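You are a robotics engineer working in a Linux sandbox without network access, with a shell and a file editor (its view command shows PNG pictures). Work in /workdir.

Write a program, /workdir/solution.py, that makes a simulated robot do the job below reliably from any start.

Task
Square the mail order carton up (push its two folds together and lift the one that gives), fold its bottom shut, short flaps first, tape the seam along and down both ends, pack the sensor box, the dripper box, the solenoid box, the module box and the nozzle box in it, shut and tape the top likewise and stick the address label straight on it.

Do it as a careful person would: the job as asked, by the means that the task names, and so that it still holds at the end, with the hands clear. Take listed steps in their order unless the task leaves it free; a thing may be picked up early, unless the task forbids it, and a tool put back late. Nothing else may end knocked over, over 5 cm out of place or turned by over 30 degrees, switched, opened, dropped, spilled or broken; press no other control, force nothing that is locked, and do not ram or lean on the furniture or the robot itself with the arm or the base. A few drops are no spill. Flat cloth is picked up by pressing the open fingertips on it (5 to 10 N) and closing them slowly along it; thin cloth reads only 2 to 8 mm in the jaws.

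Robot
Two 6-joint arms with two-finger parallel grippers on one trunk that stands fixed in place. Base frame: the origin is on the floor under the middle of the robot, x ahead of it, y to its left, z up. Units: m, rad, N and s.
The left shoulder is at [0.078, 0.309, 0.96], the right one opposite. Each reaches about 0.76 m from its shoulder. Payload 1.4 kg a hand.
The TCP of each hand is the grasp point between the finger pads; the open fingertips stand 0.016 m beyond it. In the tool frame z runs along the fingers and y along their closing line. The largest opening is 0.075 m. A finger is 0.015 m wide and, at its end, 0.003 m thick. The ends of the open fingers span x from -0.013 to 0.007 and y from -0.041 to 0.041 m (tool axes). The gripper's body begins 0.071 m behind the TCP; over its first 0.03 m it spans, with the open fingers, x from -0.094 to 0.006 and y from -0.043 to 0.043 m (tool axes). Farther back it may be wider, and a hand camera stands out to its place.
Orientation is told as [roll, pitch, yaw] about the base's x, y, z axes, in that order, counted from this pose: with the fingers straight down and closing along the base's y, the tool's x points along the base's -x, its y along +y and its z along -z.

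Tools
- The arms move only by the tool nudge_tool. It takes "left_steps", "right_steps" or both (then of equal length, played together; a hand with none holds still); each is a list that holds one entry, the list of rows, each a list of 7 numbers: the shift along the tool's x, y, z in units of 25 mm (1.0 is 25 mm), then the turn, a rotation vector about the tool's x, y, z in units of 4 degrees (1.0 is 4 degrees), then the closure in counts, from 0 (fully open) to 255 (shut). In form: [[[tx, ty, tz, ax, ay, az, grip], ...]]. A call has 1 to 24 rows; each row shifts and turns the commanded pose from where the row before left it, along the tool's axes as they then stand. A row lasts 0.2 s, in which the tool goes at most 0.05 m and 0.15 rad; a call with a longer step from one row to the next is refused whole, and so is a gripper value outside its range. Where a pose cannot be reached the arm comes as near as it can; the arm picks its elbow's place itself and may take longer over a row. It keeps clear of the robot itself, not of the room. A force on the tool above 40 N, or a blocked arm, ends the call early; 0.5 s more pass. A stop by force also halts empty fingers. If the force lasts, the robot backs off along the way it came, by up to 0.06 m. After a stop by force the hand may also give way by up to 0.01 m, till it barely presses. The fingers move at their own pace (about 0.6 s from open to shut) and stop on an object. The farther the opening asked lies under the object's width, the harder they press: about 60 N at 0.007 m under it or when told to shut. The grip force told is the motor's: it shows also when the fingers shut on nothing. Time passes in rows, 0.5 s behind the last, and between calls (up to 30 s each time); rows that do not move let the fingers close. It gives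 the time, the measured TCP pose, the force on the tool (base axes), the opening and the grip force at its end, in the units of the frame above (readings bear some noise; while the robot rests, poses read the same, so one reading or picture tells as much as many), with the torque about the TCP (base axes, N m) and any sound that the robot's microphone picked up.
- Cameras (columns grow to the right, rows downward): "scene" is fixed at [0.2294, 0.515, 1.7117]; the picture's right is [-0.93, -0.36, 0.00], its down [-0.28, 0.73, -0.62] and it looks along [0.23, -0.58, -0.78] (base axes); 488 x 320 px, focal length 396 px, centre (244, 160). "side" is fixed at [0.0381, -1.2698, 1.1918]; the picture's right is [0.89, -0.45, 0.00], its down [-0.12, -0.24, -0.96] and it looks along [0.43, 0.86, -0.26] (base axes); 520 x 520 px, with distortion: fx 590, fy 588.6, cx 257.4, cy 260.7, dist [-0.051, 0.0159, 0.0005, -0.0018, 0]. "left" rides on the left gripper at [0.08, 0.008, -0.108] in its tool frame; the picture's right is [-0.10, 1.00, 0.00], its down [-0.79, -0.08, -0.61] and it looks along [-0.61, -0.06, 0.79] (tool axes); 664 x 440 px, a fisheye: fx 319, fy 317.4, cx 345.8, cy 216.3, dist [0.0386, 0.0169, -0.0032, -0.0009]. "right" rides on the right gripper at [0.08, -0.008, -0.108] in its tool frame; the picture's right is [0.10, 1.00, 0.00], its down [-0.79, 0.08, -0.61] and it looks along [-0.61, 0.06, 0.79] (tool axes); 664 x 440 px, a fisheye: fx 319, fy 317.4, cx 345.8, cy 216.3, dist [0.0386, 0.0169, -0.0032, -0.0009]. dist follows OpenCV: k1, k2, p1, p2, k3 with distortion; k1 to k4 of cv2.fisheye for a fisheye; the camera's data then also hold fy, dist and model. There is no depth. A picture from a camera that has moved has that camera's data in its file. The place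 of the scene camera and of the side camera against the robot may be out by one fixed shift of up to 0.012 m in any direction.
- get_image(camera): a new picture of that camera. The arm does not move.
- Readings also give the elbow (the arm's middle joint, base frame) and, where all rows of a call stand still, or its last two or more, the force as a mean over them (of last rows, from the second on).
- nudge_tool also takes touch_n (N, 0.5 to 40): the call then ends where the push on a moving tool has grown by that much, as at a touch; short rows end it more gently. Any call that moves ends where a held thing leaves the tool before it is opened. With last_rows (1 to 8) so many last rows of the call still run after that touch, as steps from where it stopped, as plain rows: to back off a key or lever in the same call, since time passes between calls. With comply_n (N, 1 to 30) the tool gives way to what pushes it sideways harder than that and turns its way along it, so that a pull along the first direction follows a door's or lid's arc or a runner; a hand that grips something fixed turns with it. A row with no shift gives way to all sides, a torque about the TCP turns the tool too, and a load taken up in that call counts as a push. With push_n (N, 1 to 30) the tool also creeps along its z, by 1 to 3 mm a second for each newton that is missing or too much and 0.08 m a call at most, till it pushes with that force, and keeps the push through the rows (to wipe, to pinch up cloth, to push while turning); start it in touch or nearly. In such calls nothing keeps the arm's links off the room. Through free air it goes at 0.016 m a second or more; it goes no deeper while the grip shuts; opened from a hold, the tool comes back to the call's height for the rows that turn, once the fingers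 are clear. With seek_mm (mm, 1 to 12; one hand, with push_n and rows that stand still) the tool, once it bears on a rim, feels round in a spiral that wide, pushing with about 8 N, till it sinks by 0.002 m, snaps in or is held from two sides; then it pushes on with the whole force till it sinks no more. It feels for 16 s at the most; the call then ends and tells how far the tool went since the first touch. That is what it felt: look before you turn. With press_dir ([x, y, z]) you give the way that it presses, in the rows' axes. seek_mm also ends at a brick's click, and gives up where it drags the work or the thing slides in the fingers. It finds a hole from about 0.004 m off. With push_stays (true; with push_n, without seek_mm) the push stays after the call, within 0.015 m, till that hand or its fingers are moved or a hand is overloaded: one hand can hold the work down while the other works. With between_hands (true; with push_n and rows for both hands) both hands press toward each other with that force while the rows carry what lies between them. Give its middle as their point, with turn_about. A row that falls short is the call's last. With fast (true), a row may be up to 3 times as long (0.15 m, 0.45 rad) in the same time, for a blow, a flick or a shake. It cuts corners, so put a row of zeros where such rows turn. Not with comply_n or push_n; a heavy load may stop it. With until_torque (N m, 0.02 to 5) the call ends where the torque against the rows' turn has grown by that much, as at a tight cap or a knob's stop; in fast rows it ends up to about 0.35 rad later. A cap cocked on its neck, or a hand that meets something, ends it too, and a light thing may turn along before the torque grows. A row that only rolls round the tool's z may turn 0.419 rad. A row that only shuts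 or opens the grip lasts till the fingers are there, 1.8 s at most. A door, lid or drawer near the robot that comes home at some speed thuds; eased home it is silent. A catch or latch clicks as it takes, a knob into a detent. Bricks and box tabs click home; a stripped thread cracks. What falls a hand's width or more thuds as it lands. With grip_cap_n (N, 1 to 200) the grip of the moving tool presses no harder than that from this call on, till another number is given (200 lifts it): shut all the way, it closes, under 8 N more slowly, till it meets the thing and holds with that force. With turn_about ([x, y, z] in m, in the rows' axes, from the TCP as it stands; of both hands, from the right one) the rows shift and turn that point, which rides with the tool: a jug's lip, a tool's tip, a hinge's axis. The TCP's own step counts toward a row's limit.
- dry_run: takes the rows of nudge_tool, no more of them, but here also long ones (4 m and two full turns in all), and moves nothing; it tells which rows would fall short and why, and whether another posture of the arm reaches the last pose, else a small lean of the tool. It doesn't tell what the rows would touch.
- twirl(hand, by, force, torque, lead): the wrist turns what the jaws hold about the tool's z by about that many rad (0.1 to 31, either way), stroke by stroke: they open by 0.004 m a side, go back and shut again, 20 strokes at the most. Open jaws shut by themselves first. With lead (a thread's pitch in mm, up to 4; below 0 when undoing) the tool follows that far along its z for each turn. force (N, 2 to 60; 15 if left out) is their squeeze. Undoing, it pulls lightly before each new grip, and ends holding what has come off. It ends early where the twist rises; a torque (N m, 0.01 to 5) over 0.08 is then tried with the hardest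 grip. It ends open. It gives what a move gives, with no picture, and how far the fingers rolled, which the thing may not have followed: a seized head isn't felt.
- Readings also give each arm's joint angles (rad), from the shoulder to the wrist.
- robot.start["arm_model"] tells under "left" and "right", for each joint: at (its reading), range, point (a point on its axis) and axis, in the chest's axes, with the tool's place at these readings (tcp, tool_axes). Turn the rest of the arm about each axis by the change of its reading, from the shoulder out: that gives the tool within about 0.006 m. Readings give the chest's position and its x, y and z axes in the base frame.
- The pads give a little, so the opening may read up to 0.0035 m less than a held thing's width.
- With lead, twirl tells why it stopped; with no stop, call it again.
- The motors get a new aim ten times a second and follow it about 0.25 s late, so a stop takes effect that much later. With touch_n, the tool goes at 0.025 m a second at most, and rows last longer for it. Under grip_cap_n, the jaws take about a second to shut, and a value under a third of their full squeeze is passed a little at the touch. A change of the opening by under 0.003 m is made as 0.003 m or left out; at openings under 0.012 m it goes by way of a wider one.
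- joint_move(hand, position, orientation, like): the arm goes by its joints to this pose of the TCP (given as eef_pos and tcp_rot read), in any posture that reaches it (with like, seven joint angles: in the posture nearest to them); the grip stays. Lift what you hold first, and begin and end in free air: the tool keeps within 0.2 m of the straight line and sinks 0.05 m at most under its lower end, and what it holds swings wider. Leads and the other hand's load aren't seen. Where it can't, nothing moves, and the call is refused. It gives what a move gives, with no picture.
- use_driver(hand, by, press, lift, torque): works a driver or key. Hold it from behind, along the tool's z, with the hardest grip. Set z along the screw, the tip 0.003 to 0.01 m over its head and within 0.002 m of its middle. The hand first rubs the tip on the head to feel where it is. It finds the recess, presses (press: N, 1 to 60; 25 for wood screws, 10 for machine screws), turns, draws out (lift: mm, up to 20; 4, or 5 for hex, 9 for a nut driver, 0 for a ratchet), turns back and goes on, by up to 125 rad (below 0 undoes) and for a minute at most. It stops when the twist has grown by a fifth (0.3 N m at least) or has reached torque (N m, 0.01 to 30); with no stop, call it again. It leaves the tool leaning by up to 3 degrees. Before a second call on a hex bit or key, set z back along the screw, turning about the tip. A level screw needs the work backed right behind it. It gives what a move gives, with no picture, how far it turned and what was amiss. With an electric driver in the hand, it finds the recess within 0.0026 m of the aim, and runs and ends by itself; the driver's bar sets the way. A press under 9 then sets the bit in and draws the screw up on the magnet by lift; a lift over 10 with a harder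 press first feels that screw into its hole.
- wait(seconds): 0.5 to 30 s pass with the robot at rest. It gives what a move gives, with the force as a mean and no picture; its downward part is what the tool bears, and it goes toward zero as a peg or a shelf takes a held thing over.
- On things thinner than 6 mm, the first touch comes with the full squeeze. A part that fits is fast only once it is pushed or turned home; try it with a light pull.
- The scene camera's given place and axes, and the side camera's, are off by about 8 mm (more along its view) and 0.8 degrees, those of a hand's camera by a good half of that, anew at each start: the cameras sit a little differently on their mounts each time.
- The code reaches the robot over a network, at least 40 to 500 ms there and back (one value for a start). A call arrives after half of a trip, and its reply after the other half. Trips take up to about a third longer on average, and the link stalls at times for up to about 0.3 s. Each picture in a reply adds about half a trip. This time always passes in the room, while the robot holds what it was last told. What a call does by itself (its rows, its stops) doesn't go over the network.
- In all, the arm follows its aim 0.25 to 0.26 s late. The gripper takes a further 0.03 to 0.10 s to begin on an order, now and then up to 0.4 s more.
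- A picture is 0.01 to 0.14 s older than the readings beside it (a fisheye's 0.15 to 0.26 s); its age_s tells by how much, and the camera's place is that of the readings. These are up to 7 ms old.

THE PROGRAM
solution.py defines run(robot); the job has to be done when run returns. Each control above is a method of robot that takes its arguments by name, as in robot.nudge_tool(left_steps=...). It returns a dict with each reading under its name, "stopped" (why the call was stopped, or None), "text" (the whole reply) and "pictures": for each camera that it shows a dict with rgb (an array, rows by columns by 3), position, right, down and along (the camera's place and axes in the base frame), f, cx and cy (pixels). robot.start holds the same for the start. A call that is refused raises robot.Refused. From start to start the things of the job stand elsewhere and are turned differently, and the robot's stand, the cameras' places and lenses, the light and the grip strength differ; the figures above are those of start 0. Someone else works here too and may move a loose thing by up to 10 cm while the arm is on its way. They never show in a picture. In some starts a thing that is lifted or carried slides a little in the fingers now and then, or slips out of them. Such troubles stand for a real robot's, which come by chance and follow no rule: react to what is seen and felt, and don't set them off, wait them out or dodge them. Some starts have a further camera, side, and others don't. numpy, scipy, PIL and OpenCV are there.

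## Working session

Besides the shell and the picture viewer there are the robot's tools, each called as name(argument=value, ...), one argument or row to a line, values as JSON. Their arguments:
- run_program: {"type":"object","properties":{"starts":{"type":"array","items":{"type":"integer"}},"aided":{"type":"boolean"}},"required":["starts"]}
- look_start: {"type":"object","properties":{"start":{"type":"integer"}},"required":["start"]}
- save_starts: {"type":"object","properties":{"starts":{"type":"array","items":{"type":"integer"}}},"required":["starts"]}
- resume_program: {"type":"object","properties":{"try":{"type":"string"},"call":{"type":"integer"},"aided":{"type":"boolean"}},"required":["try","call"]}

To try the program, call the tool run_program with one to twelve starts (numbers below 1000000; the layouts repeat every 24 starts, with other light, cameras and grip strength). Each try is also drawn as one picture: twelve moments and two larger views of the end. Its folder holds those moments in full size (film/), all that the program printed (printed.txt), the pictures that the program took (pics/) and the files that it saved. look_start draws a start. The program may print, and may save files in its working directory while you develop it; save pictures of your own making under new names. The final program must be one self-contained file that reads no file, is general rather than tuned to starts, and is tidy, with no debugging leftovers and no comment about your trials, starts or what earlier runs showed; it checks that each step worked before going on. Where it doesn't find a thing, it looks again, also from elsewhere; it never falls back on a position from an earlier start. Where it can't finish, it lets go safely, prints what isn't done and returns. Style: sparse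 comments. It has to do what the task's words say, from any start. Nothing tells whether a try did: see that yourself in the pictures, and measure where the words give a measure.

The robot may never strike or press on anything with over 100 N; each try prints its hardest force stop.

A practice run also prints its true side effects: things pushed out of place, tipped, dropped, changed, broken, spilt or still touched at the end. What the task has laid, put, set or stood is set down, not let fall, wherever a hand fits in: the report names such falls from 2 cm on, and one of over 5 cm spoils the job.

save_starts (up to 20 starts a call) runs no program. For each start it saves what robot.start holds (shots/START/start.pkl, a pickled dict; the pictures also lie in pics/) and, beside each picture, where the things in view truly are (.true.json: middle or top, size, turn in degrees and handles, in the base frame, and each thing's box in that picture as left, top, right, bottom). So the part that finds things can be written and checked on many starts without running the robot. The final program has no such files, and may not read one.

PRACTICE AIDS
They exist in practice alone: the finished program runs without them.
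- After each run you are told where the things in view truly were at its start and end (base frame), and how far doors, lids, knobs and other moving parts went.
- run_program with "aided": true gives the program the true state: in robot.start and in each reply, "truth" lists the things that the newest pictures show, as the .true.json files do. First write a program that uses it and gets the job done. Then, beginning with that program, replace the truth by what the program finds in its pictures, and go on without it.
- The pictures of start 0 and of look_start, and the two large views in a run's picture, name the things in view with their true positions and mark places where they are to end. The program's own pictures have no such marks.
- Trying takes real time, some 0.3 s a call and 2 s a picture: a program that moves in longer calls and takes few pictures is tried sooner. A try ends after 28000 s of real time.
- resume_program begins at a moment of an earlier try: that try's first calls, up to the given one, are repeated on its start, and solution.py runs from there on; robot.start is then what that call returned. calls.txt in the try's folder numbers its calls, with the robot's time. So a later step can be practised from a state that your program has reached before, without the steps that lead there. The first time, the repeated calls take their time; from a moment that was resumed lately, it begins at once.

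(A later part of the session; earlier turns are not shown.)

```bash
cd /workdir && sed -n 1,520p src/job.py
```

```text
# ---------------------------------------------------------------- the job
GUN_BALLS = np.array([[0.04 + 0.03 * math.cos(a), 0.007 + 0.03 * math.sin(a), 0, 0.03] for a in np.arange(6) * math.pi / 3]
                     + [[0.138, -0.044, z, 0.018] for z in (-0.012, 0.012)] + [[0.105, -0.03, 0, 0.026]]
                     + [[x, -0.017, 0, 0.017] for x in (-0.14, -0.11, -0.08, -0.05, -0.02)])
ROLLER, ROLLER_R = np.array([0.143, -0.051, 0]), 0.011
FLOOR = TABLE + 2 * CARD
# where the boxes go: from the carton's middle away from the left arm and to the left, and on which other box
SLOTS = {"module": (0.084, 0.031, None), "nozzle": (0.017, 0.031, None), "sensor": (0.071, -0.031, None),
         "dripper": (0.073, -0.031, "sensor"), "solenoid": (0.08, 0.031, "module")}
# where the carton stands for each part of the job: x, y and the heading of its seam
SHORT_FLAPS, TAPING, TIPPING, PACKING = (0.46, -0.14, -60 * D2R), (0.46, -0.14, -35 * D2R), (0.47, -0.1, 0), (0.425, -0.06, -45 * D2R)


def standing(place):
    """An open carton that stands upright at a place."""
    M = pose([*place[:2], TABLE + CARD / 2 + HIGH_LONG], rz(place[2] - math.pi / 2) @ ry(-math.pi / 2))
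    return Carton(M @ pose([0, 0, -WIDE / 2 - CARD / 2]), math.pi / 2, [[math.pi / 2] * 4, [0] * 4])


def floor_frame(carton):
    """Frame on the floor of the open carton, x along it and away from the left arm."""
    M = carton.middle
    return pose([*M[:2, 3], FLOOR], rz(wrap(math.atan2(M[1, 1], M[0, 1]) + 0.7, math.pi) - 0.7))


def end_walls(F):
    return [(F @ pose([end * (LONG / 2 + 0.1), 0, 0]), np.array([0.1, 0.1, up])) for end, up in ((-1, 0.215), (1, 0.183))]


def over_slot(F, T):
    """Where the tool last stops on its way down to these poses in the carton."""
    along, _, high = np.moveaxis((inv(F) @ T)[..., :3, 3], -1, 0)
    return pose(np.multiply.outer(0.25 * (0.055 - along), F[:3, 0]) + np.multiply.outer(np.maximum(0.025, 0.063 - high), EZ)) @ T


def arc(length, turn):
    return pose((length * np.sinc(turn / 2 / math.pi))[:, None] * rz(turn / 2)[..., 0], rz(turn))


def gun_grasp(tilt, flip):
    return pose(GUN_GRIP, frame(ry(-np.asarray(tilt, float)) @ -EZ, y=flip * EY))


GUN_GRIP, GUN_TILTS = np.array([-0.07, -0.017, 0]), np.arange(0, 61, 10) * D2R
GUN_GRASPS, TAPING_GRASP = gun_grasp(GUN_TILTS, 1), gun_grasp(0.1, -1)


class Job(Eyes, Aided):
    def __init__(self, link):
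        super().__init__(link)
        self.home = self.gun_spot = self.grasp = None
        self.taped, self.cleared, self.gun_home, self.labelled, self.unsure = 0, False, False, False, False
        self.long_flaps_shut = False

    def flat_plan(self):
        """How far to push the flat carton sideways, then ahead and round, so that both hands can work on it."""
        M = self.carton.middle
        yaw = math.atan2(M[1, 0], M[0, 0])
        side, ahead, turn = grid(np.arange(-24, 10, 2) / 100, np.arange(25) / 100, np.arange(-50, 31, 4) * D2R + 2 * D2R)
        moves = pose(np.outer(side, EY)) @ arc(ahead, turn)
        front = M @ moves @ inv(M) @ self.carton.T
        x, y = front[:, 0, 3], front[:, 1, 3]
        off = (np.maximum(0.535 + 0.5 * np.maximum(y + 0.25, 0) - x, 0) + np.maximum(x - 0.57, 0) + np.maximum(-0.28 - y, 0)
               + np.maximum(y + 0.19, 0) + 0.15 * np.maximum(np.abs(yaw + turn + 0.15) - 0.1, 0))
        cost = 10 * off + np.abs(side) + np.abs(ahead) + 0.12 * (side != 0) + 0.12 * (ahead != 0) + 9 * (0.11 * np.abs(turn) > np.abs(ahead) + 1e-6)
        best = np.argsort(cost)[:400]
        rim = grid((-1, 0, 1), np.linspace(-1, 1, 7), (0,)).T * [HIGH_LONG + FLAP, (LONG + WIDE) / 2, 0] + [0, 0, 0.02]
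        ends = M @ moves[best]
        room = box_distance(rim @ np.swapaxes(ends[:, :3, :3], 1, 2) + ends[:, None, :3, 3], self.fixed(("table", *SLOTS))).min(-1)
        k = best[np.argmin(cost[best] + 20 * np.maximum(0.025 - room, 0))]
        return side[k], ahead[k], turn[k]

    def push_flat(self, contacts, normal, moves):
        """Pushes the flat carton by fingertips at points of its rim through moves, all given in its middle's frame."""
        c, M = self.carton, self.carton.middle
        frames = M @ np.concatenate([moves[:1], moves[:1], moves, moves[-1:]])
        back, up = np.r_[0.03, 0.02, [0] * len(moves), 0.02], np.r_[0.04, [0.003] * (len(moves) + 1), 0.03]
        states = [c.but(T=F @ inv(M) @ c.T) for F in frames]
        ways, partner = {}, None
        for arm, point in contacts.items():
            tips = [np.r_[apply(F, point - b * normal)[:2], TABLE + u] for F, b, u in zip(frames, back, up)]
            normals = unit(frames[:, :3, :3] @ normal - 2 * EZ)
            ways[arm] = self.tip_way(arm, tips, normals, states, range(12), partner, "pushing the flat carton")
            partner = arm.solve(ways[arm])[0]
        self.reach_both({arm: way[0] for arm, way in ways.items()}, 0)
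        self.confirm(*ways)
        self.follow({arm: way[1] for arm, way in ways.items()}, 0.06)
        self.refine(*ways, within=0.002)
        self.follow({arm: way[2:] for arm, way in ways.items()}, 0.06)
        self.carton = states[-1]
        self.see_carton()

    def place_flat(self, side, ahead, turn):
        print('flat', self.carton.T[:2, 3], side, ahead, turn / D2R)  #dev
        if side:
            normal, stroke = np.sign(side) * EY, np.linspace(0, min(abs(side), 0.1), 3)
            self.push_flat({self.arms[int(side > 0)]: -normal * (LONG + WIDE + CARD) / 2}, normal, pose(np.outer(stroke, normal)))
        else:
            t = np.linspace(0, 1, 4)
            self.push_flat({arm: 0.14 * arm.side * EY - (HIGH_LONG + FLAP) * EX for arm in self.arms}, EX, arc(ahead * t, turn * t))

    def square(self):
        L, R, c = self.left, self.right, self.carton
        C, yaw = c.T, math.atan2(c.T[1, 0], c.T[0, 0])
        table, *rest = self.fixed()
        rim = np.array([-HIGH_LONG - FLAP, -0.025, CARD / 2])
        tips = apply(C, rim + [[-0.035, 0, 0.05], [-0.02, 0, 0.016], [0.010, 0, 0]])
        heading, lean, roll = grid(np.arange(-60, 21, 10), np.arange(35, 66, 5), np.arange(-120, 121, 15)) * D2R
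        A = aimed(yaw + heading, lean, roll)
        options = tip_pose(tips, A[:, None])
        opened = [box for a in (40, 90, 125) for box in c.but(shear=a * D2R).boxes(without=(0, 4, 8, 9, 10, 11))]
        pin = options[self.choose(L, options, rest, [table] + opened, 0, False, what="holding the lower layer",
                                  cost=np.abs(A[:, 2, 0]) + 0.3 * np.abs(heading) + np.abs(lean - 0.95))]

        def on_wall(angle, radius, off):
            a = angle * D2R
            return apply(C, [-0.03, -LONG / 2 - radius * math.cos(a) - off * math.sin(a),
                             CARD / 2 + radius * math.sin(a) - off * math.cos(a)])

        tips = [on_wall(2, 0.19, -0.05), on_wall(2, 0.188, 0.006), on_wall(2, 0.166, 0.008), on_wall(12, 0.164, 0.008),
                on_wall(25, 0.163, 0.009), on_wall(40, 0.158, 0.009), on_wall(55, 0.148, 0.007)]
        tips += [on_wall(a, 0.13, CARD) for a in (70, 85, 100, 113, 124, 138, 115, 95, 80)]
        heading, lean, roll = grid(np.arange(30, 101, 5), np.arange(30, 66, 5), np.arange(-120, 121, 15)) * D2R
        options = tip_pose(tips, aimed(yaw + heading, lean, roll)[:, None])
        hull = aimed(heading, lean, roll) @ FINGER_HULL.T
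        ramp = np.arctan2(hull[:, 2], -hull[:, 1]).max(-1)
        k = self.choose(R, options, rest, [table], 0, L.solve(pin[-1])[0], 2 * ramp, "lifting the fold")
        arc = options[k]
        print('ramp', ramp[k] / D2R, heading[k] / D2R, lean[k] / D2R, roll[k] / D2R)  #dev
        self.reach_both({L: pin[0], R: arc[0]}, 0)
        self.confirm(L, R)
        self.follow({L: pin[1], R: arc[1]}, 0.06)
        self.refine(L, R)
        self.follow({L: pin[2]}, 0.03)
        L.push = -16.0 * EZ
        self.settle(L)
        inward = unit(pin[2, :3, 3] - arc[2, :3, 3])
        for k, push, lift in ((1, 0, -3), (2, 4, -3), (3, 8, 1.5), (4, 6, 1.5), (5, 4, 1), (6, 2, 0)):
            R.push = push * inward + lift * EZ
            self.follow({R: arc[k]}, 0.04, hold=0)
        R.push = None
        self.follow({R: arc[7:-3]}, 0.08)
        self.link.wait(seconds=8)
        self.follow({R: arc[-3:]}, 0.08, hold=0)
        L.push = None
        self.follow({L: pin[::-1], R: pose(-0.05 * C[:3, 1]) @ arc[-1]}, 0.08)
        self.carton = c.but(shear=math.pi / 2)
        self.see_carton()

    def pinch(self, arm, force):
        arm.holds = "carton"
        self.jaws({arm: 0}, grip_cap_n=force)

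    def tumble(self, end, yaw, target):
        """Frames of the lying carton's middle as this end is raised and it comes to stand at a new place."""
        c = self.carton
        M = c.middle
        now = math.atan2(*((1 - 2 * end) * M[1::-1, 0]))
        start = pose(M[:3, 3], rz(now))
        corners = np.vstack([apply(inv(start) @ P, h * grid(*[(-1, 1)] * 3).T) for P, h in c.boxes()])
        frames, angles = [], np.array([0, 3, 15, 30, 45, 62, 78, 90, 90])
        for t, angle, lift in zip((0, 0.1, 0.4, 0.7, 0.9, 1, 1, 1, 1), angles, (0, 0.025, 0.02, 0.018, 0.018, 0.018, 0.018, 0.02, 0)):
            A = rz(now + wrap(yaw - now) * min(t, angle / 70)) @ ry(angle * D2R)
            frames.append(pose([*(M[:2, 3] * (1 - t) + np.array(target) * t), TABLE + lift - (corners @ A[2]).min()], A))
        return np.array(frames)

    def stand_up(self, end, yaw, target):
        L, c = self.left, self.carton
        frames = self.tumble(end, yaw, target)
        plates = c.plates()[0]
        k = 4 + 4 * end + np.argmax(plates[:4, 2, 3])
        flap = inv(frames[0]) @ plates[k]
        heading, side, along = grid(np.arange(-65, 66, 5) * D2R, (1, -1), (-0.02, 0, 0.02))
        G = pose(np.c_[0 * along + flap[0, 3] - FLAP / 2 + 0.02, along, 0 * along + flap[2, 3]],
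                 frame(rz(heading)[..., 0], y=side[:, None] * EZ))
        ways = frames @ G[:, None]
        ways = np.concatenate([ways[:, :1] @ pose([0, 0, -0.06]), ways], 1)
        fits = self.rate(L, ways[:, :2], c.boxes(), gap=0.04, partner=False) > 0.3
        way = ways[self.choose(L, ways, self.fixed(), gap=0.03, partner=False, cost=20.0 * ~fits + 10 * np.abs(along), what="standing the carton up")]
        self.clear_of(L, way)
        self.reach(L, way[0], 0.06)
        self.refine(L, within=0.004)
        self.confirm(L)
        self.follow({L: way[1]}, 0.06)
        self.pinch(L, 30)
        L.load = (0.1, apply(inv(way[1]), frames[0, :3, 3]))
        self.follow({L: way[2:9]}, 0.1)
        L.load = None
        self.follow({L: way[9]}, 0.03)
        self.jaws({L: 0.05}, grip_cap_n=200)
        L.release()
        self.follow({L: pose(0.05 * EZ) @ L.goal @ pose([0, 0, -0.02])}, 0.06)
        c.moved(frames[-1] @ inv(frames[0]))
        self.see_carton()

    def tip_way(self, arm, tips, normals, states, touched, partner, what):
        """Poses of the shut fingertips that push along the normals at these points, as the carton goes through states."""
        heading, lean, roll = grid(np.arange(-75, 76, 15), np.arange(0, 81, 10), np.arange(-105, 106, 15)) * D2R
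        A = aimed(arm.heading(tips[0]) + heading, lean, roll)
        table, *rest = self.fixed()
        return self.thread(arm, tip_pose(np.array(tips)[:, None], A), [rest + s.boxes(without=touched) for s in states],
                           [[table] + [s.boxes()[k] for k in touched] for s in states], 0, partner, 1 - normals @ A[:, :, 2].T, what)

    def flap_way(self, arm, wall, states, offs, partner, along):
        end = self.carton.upper
        k = 4 + 4 * end + wall
        normals = np.array([s.plates()[0][k, :3, 2] for s in states])
        tips = [s.on_flap(end, wall, 0.07, along, off) for s, off in zip(states, offs)]
        return self.tip_way(arm, tips, normals, states, (k,), partner, "folding a flap"), normals

    def by_side(self, walls):
        return dict(zip(self.arms, sorted(walls, key=lambda i: -self.carton.plates()[0][i, 1, 3])))

    def crease_way(self, wall, holder=None):
        """The hand and its poses that pinch an upright flap and turn it about its crease as far as there is room."""
        c, end = self.carton, self.carton.upper
        k, out = 4 + 4 * end + wall, (2 * end - 1) * EX
        along, lean, flip = grid(np.arange(-0.09, 0.091, 0.018) * (0.65 if wall % 2 else 1), np.arange(-70, 71, 10) * D2R, (1, -1))
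        grasps = pose((FLAP / 2 - 0.014) * out + np.outer(along, EY), frame(rz(lean) @ -out, y=flip[:, None] * EZ))
        angles = np.r_[c.flaps[end, wall], np.arange(15, 76, 10) * D2R]
        angles = angles[(angles == angles[0]) | (angles > angles[0] + 5 * D2R)]
        frames = np.array([c.folded(end, (wall,), a).plates()[0][k] for a in angles])
        ways = np.concatenate([frames[:1] @ pose(0.045 * out), frames]) @ grasps[:, None]
        avoid = self.fixed() + c.boxes(without=(k,))
        best = -np.inf, None
        for arm in self.arms if holder is None else [self.other(holder)]:
            q, margin = arm.solve(ways)
            room = np.c_[self.clearance(arm, q[:, :2], self.everything(), gap=0.05, partner=holder is not None),
                         self.clearance(arm, q[:, 2:], avoid, gap=0.0, partner=holder is not None)]
            score = np.minimum.accumulate(np.minimum(np.minimum(margin / 0.15, room / 0.012), 1), 1)[:, 1:]
            worth = 2 * score - 2 * (score < 0.3) + angles / ((25 if wall % 2 else 12) * D2R) - (3 * np.abs(along) + 0.2 * np.abs(lean))[:, None]
            i, j = np.unravel_index(np.argmax(worth - 9 * (angles < 40 * D2R)), worth.shape)
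            if worth[i, j] > best[0]:
                best = worth[i, j], score[i, j], arm, ways[i, :j + 2], angles[:j + 1]
        return best[1:]

    def break_crease(self, wall, holder=None):
        """Pinches a flap and bends it inward, pressing down so that the carton stays put."""
        score, arm, way, angles = self.crease_way(wall, holder)
        print('crease', wall, arm.hand, score.round(2), angles[-1] / D2R)  #dev
        if score < -0.2:
            raise Failed("no hand can bend a flap")
        if holder is None:
            self.clear_of(arm, way)
        self.reach(arm, way[0], 0.05)
        self.refine(arm, within=0.004)
        if holder is None:
            self.confirm(arm)
        self.follow({arm: way[1]}, 0.08)
        self.pinch(arm, 200)
        arm.push = -6.0 * EZ
        self.follow({arm: way[2:]}, 0.07)
        self.link.wait(seconds=5)
        arm.push = None
        rest = 0.68 * (angles[-1] - 12 * D2R)
        k = np.searchsorted(angles, rest)
        last = between(way[k], way[k + 1], (rest - angles[k - 1]) / (angles[k] - angles[k - 1]))
        self.follow({arm: [*way[:k:-1], last]}, 0.1)
        self.jaws({arm: 0.03})
        arm.release()
        self.follow({arm: last @ inv(way[1]) @ way[0]}, 0.1)
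        self.carton.flaps[self.carton.upper, wall] = rest
        if holder is None:
            self.see_carton()

    def press_flaps(self, walls, lasts, force, aside=0.0):
        """Presses two facing flaps in together, the left one first in lasts; gives the hands' ways back."""
        c, end, walls = self.carton, self.carton.upper, self.by_side(walls)
        first = c.flaps[end, list(walls.values())].min()
        steps = np.linspace(first, max(lasts), max(2, round((max(lasts) - first) / (18 * D2R)) + 1))
        angles = np.minimum(np.r_[first, steps][:, None], lasts)
        states = [c.folded(end, walls.values(), a) for a in angles]
        ways, normals, partner = {}, {}, None
        for arm, wall in walls.items():
            along = -aside * (arm is self.right) * np.sign(c.plates()[0][wall, 0, 1])
            ways[arm], normals[arm] = self.flap_way(arm, wall, states, np.r_[0.025, 0 * steps], partner, along)
            partner = arm.solve(ways[arm])[0]
        self.reach_both({arm: way[0] for arm, way in ways.items()}, 0)
        self.refine(*self.arms, within=0.003)
        self.confirm(*self.arms)
        for k in range(1, len(angles)):
            for arm in self.arms:
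                arm.push = normals[arm][k] * force * min(k / 3, 1)
            self.follow({arm: ways[arm][k] for arm in self.arms}, 0.07, hold=0)
        self.link.wait(seconds=6)
        self.carton = states[-1]
        self.aid_note('held')  #dev
        return {arm: ways[arm][angles[:, i] > 0.45 * lasts[i]][::-1] for i, arm in enumerate(self.arms)}

    def let_go(self, ways):
        for arm in ways:
            arm.push = None
        self.follow({arm: [*way, pose(0.03 * EZ) @ way[-1]] for arm, way in ways.items()}, 0.1)

    def shut_short_flaps(self):
        """Bends the bottom's short flaps in so far that they stay level."""
        self.let_go(self.press_flaps((1, 3), np.full(2, 132 * D2R), 5))
        self.carton.flaps[0, [1, 3]] = 85 * D2R
        self.see_carton()

    def latch_short_flaps(self):
        """Bends the top's near short flap in till it stays level, and holds the one over the boxes down till a long flap catches it."""
        L, R = self.arms
        ways = self.press_flaps((1, 3), np.array([135, 86]) * D2R, 5, 0.02)
        self.let_go({L: ways[L]})
        self.carton.flaps[1, self.by_side((1, 3))[L]] = 85 * D2R
        self.see_carton(L)
        self.break_crease(self.by_side((0, 2))[L], R)
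        self.let_go({R: ways[R]})
        self.see_carton()

    def shut_long_flaps(self):
        self.let_go(self.press_flaps((0, 2), np.full(2, 88 * D2R), 6.5))
        self.carton.flaps[self.carton.upper] = np.array([53, 88, 53, 88]) * D2R
        self.long_flaps_shut = True
        self.see_carton()

    def reach_both(self, goals, gap=None):
        """Brings both hands to their poses, first the one whose place isn't taken by the other."""
        order = sorted(goals, key=lambda arm: -self.clearance(arm, arm.solve(goals[arm])[0], ()))
        self.clear_of(order[0], goals[order[0]][None])
        for arm in order:
            self.reach(arm, goals[arm], gap)

    def foot_frame(self):
        """Frame on the table under the standing carton's middle, x along the seam and away from the robot."""
        S = self.seam_frame()
        return pose([*S[:2, 3], TABLE], S[:3, :3] @ rz(math.pi))

    def wall_way(self, arm, frames, high, offs, what):
        """Tool poses that keep both open fingertips on the long wall at the arm's side, as the carton goes through frames."""
        inward, about, lean = grid((1, -1), np.arange(-40, 41, 10) * D2R, np.arange(15, 76, 5) * D2R)
        normal = -arm.side * EY
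        A = frame(normal * np.cos(lean)[:, None] - ry(about)[..., 2] * np.sin(lean)[:, None], x=inward[:, None] * normal)
        tips = high * EZ - np.outer(WIDE / 2 + CARD + np.array(offs), normal)
        local = tip_pose(tips, A[:, None])
        shape = self.carton.but(T=inv(self.foot_frame()) @ self.carton.T)
        hull = np.vstack([PALM, FINGER[2:]])
        room = (box_distance(hull[:, :3] @ np.swapaxes(A, 1, 2) + local[:, np.argmin(offs), None, :3, 3], shape.boxes()) - hull[:, 3]).min(-1)
        cost = 20.0 * (room < 0.006) + 0.5 * np.abs(about) + 0.3 * lean
        options = frames @ local
        k = self.choose(arm, options, self.fixed(), (), 0.075, False, cost, what)
        print('wall', arm.hand, inward[k], about[k] / D2R, lean[k] / D2R, room[k])  #dev
        return options[k]

    def herd(self, target):
        """Slides the standing carton to a place (x, y, yaw) between the fingertips of both hands."""
        start, goal = self.foot_frame(), pose([*target[:2], TABLE], rz(target[2]))
        frames = np.array([between(start, goal, t) for t in (0, 0, 0, 0.33, 0.67, 1, 1)])
        ways = {arm: self.wall_way(arm, frames, 0.11, (0.04, 0.01, 0, 0, 0, 0, 0.03), "sliding the carton") for arm in self.arms}
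        self.reach_both({arm: way[0] for arm, way in ways.items()}, 0.075)
        self.confirm(*self.arms)
        self.follow({arm: way[1] for arm, way in ways.items()}, 0.08)
        self.refine(*self.arms, within=0.003)
        for k in range(2, 6):
            for arm in self.arms:
                arm.push = -2.5 * arm.side * frames[k, :3, 1]
            self.follow({arm: way[k] for arm, way in ways.items()}, 0.05, hold=0)
        for arm in self.arms:
            arm.push = None
        self.follow({arm: way[6] for arm, way in ways.items()}, 0.06)
        self.carton.moved(goal @ inv(start))
        self.see_carton()

    def lay_down(self):
        """Tips the standing carton over onto the right hand, which stops its foot and then lets it down."""
        L, R, c, F = self.left, self.right, self.carton, self.foot_frame()
        foot = F @ pose([0, -WIDE / 2 - CARD, 0])
        tilts = foot @ pose(np.zeros(3), rx(np.array([0, 0, 0, 11, 24, 36, 48]) * D2R))
        tips = [apply(T, [0, WIDE + 2 * CARD + off, high]) for T, off, high in
                zip(tilts, (0.04, 0.01, 0, 0, 0, 0, 0), (0.14, 0.14, 0.14, 0.145, 0.15, 0.152, 0.154))]
        states = [c.but(T=T @ inv(foot) @ c.T) for T in tilts]
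        push = self.tip_way(L, tips, -tilts[:, :3, 1], states, range(12), None, "tipping the carton")
        tips = apply(foot, [[0, -y, z] for y, z in ((0.04, 0.04), (0.005, 0.016), (0.05, 0.016), (0.12, 0.014), (0.2, 0.01), (0.23, 0.02))])
        heading, lean, roll = grid(np.arange(-50, 11, 5), np.arange(40, 71, 5), np.arange(-120, 121, 15)) * D2R
        A = aimed(heading + math.pi / 2, lean, roll)
        hull = A @ FINGER_HULL.T
        ramp = np.arctan2(hull[:, 2], -hull[:, 1]).max(-1)
        table, *rest = self.fixed()
        stop = self.thread(R, tip_pose(tips[:, None], F[:3, :3] @ A), [rest] * 6, [[table]] * 6, 0, None, 3 * ramp, "letting the carton down")
        hull = F[:3, :3].T @ stop[:, :3, :3] @ FINGER_HULL.T; print('ramp', np.arctan2(hull[:, 2], -hull[:, 1]).max(-1) / D2R)  #dev
        self.reach_both({L: push[0], R: stop[0]}, 0)
        self.confirm(L, R)
        self.follow({L: push[1], R: stop[1]}, 0.06)
        self.refine(L, R, within=0.003)
        self.follow({L: push[2:5]}, 0.05)
        self.follow({R: stop[2]}, 0.06)
        self.follow({L: push[5:]}, 0.04)
        self.follow({R: stop[3]}, 0.06)
        self.follow({R: stop[4:]}, 0.05)
        c.moved(foot @ pose(np.zeros(3), rx(math.pi / 2)) @ inv(foot))
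        self.see_carton()

    def gun_ways(self, gun, grasp):
        T = gun @ grasp
        return np.stack([pose(0.02 * EZ) @ T @ pose([0, 0, -0.05]), T, pose(0.04 * EZ) @ T], -3)

    def rate_gun(self, guns, cost):
        """For each of the grasps, the best of these poses of the gun to take it at or leave it at, and its worth."""
        ways = self.gun_ways(guns[:, None], GUN_GRASPS).reshape(-1, 3, 4, 4)
        table, *rest = self.fixed(("gun",))
        score = self.rate(self.right, ways, rest + self.carton.boxes(), [table], 0.07, False, 3000).reshape(len(guns), -1)
        worth = 2 * score - cost[:, None] - 10 * (score < 0)
        return guns[worth.argmax(0)], worth.max(0)

    def gun_picks(self):
        """Where the hand can't stand square to the gun, it takes it askew."""
        twist, side = grid(np.arange(-24, 25, 8) * D2R, np.arange(-14, 15, 7) * D2R)
        turned = pose(GUN_GRIP + np.outer(0.04 * np.abs(side), EZ), rz(twist) @ rx(side)) @ pose(-GUN_GRIP)
        return self.rate_gun(self.things["gun"][0] @ turned, 2.5 * np.abs(twist) + 5 * np.abs(side))

    def take_gun(self, gun, grasp):
        R = self.right
        self.reach(R, self.gun_ways(gun, grasp)[0], 0.07)
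        self.refine(R, within=0.003)
        way = self.glance(R, "gun") @ self.gun_ways(gun, grasp)
        self.follow({R: way[:2]}, 0.06)
        self.refine(R, within=0.003)
        self.jaws({R: 0}, grip_cap_n=200)
        print('gun gap', R.gap)  #dev
        if R.gap < 0.01:
            raise Failed("the fingers have missed the tape gun")
        self.grasp, R.holds = grasp, "gun"
        R.load = (0.45, apply(inv(grasp), [0, 0.01, 0.01]))
        R.held = np.c_[apply(inv(grasp), GUN_BALLS[:, :3]), GUN_BALLS[:, 3]]
        self.follow({R: way[2]}, 0.06)
        self.aid_note('gun held', R)  #dev

    def put_gun(self, gun):
        R = self.right
        way = self.gun_ways(gun, self.grasp)
        self.reach(R, way[2])
        self.refine(R, within=0.003)
        self.follow({R: way[1]}, 0.04)
        R.release()
        self.things["gun"] = gun, self.things["gun"][1]
        self.settle(R)
        self.jaws({R: 0.07})
        self.follow({R: way[0]}, 0.08)
        self.seek("gun", self.shoot(R, "scene"))

    def move_gun(self, spots, cost):
        """Takes the gun to the best of these places."""
        picks, picked = self.gun_picks()
        puts, put = self.rate_gun(spots, cost)
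        k = np.argmax(picked + put - 0.3 * np.abs(GUN_TILTS - 0.6))
        print('move gun', puts[k][:2, 3], logr(puts[k][:3, :3])[2] / D2R, 'tilt', GUN_TILTS[k] / D2R, 'askew', logr((inv(self.things['gun'][0]) @ picks[k])[:3, :3]) / D2R, picked[k], put[k])  #dev
        if min(picked[k], put[k]) < -8:
            raise Failed("the right arm has no posture for moving the tape gun")
        self.take_gun(picks[k], GUN_GRASPS[k])
        self.gun_spot = puts[k]
        self.put_gun(self.gun_spot)

    def gun_is_ready(self):
        ways = self.gun_ways(self.things["gun"][0], TAPING_GRASP)
        return self.gun_spot is not None and self.right.solve(ways)[1].min() > 0.03

    def stage_gun(self):
        """Lays the gun where the right hand can take it the way round that taping needs."""
        if self.gun_spot is None:
            self.home = self.things["gun"][0]
        x, y, yaw = grid(np.arange(0.34, 0.6, 0.02), np.arange(-0.8, -0.56, 0.02), np.arange(0, 101, 10) * D2R)
        spots = pose(np.c_[x, y, 0 * x + GUN_HIGH], rz(yaw))
        balls = GUN_BALLS[:, :3] @ np.swapaxes(spots[:, :3, :3], 1, 2) + spots[:, None, :3, 3]
        room = (box_distance(balls, self.everything(("gun", "table"))) - GUN_BALLS[:, 3]).min(-1)
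        keep = (room > 0.04) & np.all(balls[:, :9, :2].min(1) > [self.edge + 0.09, self.rims[0] + 0.04], 1)
        score = self.rate(self.right, self.gun_ways(spots, TAPING_GRASP), self.everything(("gun", "table")), (), 0.07, False)
        cost = 2 * (1 - np.maximum(score, -1)) + 3 * (score < 0.4) + 10 * np.maximum(0.08 - room, 0)
        cost += 8 * np.maximum(balls[..., 1].max(1) + 0.65, 0) + 8 * np.maximum(self.edge + 0.01 - balls[..., 0].min(1), 0)
        if not keep.any():
            raise Failed("there is no free spot for the tape gun")
        self.move_gun(spots[keep], cost[keep])

    def return_gun(self):
        x, y, twist = grid(np.arange(-2, 3) * 0.012, np.arange(-2, 3) * 0.012, np.arange(-18, 19, 6) * D2R)
        self.move_gun(self.home @ planar(np.c_[x, y, twist]), 30 * np.hypot(x, y) + 2 * np.abs(twist))
        self.gun_home = bool(np.all(np.array(apart(self.things["gun"][0], self.home)) < [0.04, 24 * D2R]))
        self.park(self.right)

    def seam_frame(self):
        """Frame on the middle of the shut flaps: x along the seam toward the left, z up."""
        M = self.carton.middle
        yaw = wrap(math.atan2(M[1, 1], M[0, 1]) - 2.1, math.pi) + 2.1
        return pose([*M[:2, 3], M[2, 3] + HIGH_LONG + CARD / 2], rz(yaw))

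    def rolling(self, S, along, up, tilt):
        """The tool's pose with the gun's roller at this place in the seam's frame."""
        c, s = math.cos(tilt * D2R), math.sin(tilt * D2R)
        A = np.array([[s, -c, 0], [0, 0, 1], [-c, -s, 0]])
        return S @ pose(np.array([along, 0, up]) - A @ ROLLER, A) @ self.grasp

    def press_top(self, options, gap, partner, cost, check=False):
        """Sets the left hand down on the shut flaps, at the best of these poses that leaves the right arm room."""
        L, c = self.left, self.carton
        ways = pose(np.outer([0.075, 0.03, 0], EZ)) @ options[:, None]
        shut = c.folded(c.upper, (0, 2), math.pi / 2)
        score = self.rate(L, ways, self.fixed(), shut.boxes(), gap, False, cost=cost)
        best = np.argsort(cost - score)[:300]
        q = L.solve(options[best])[0]
        room = np.min([self.clearance(L, q, (), (), gap, p) for p in partner], 0)
        k = np.argmax(np.minimum(score[best], room / 0.025) - cost[best])
        print('hold', score[best[k]].round(2), room[k].round(3), q[k])  #dev
        if min(score[best[k]], room[k] / 0.015) < -0.2:
            raise Failed("the left hand can't hold the flaps")
        way = ways[best[k]]
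        self.reach(L, way[0], gap)
        self.refine(L, within=0.003)
        if check:
            self.confirm(L)
        L.push = -8 * EZ
        self.follow({L: way[1]}, 0.06, hold=0)
        L.push = -20 * EZ
        self.follow({L: way[2]}, 0.04, hold=2)
        self.carton = shut

    def brace(self, partner):
        """Holds the shut carton down by the left half of its top, clear of these postures of the right arm."""
        S = self.seam_frame()
```

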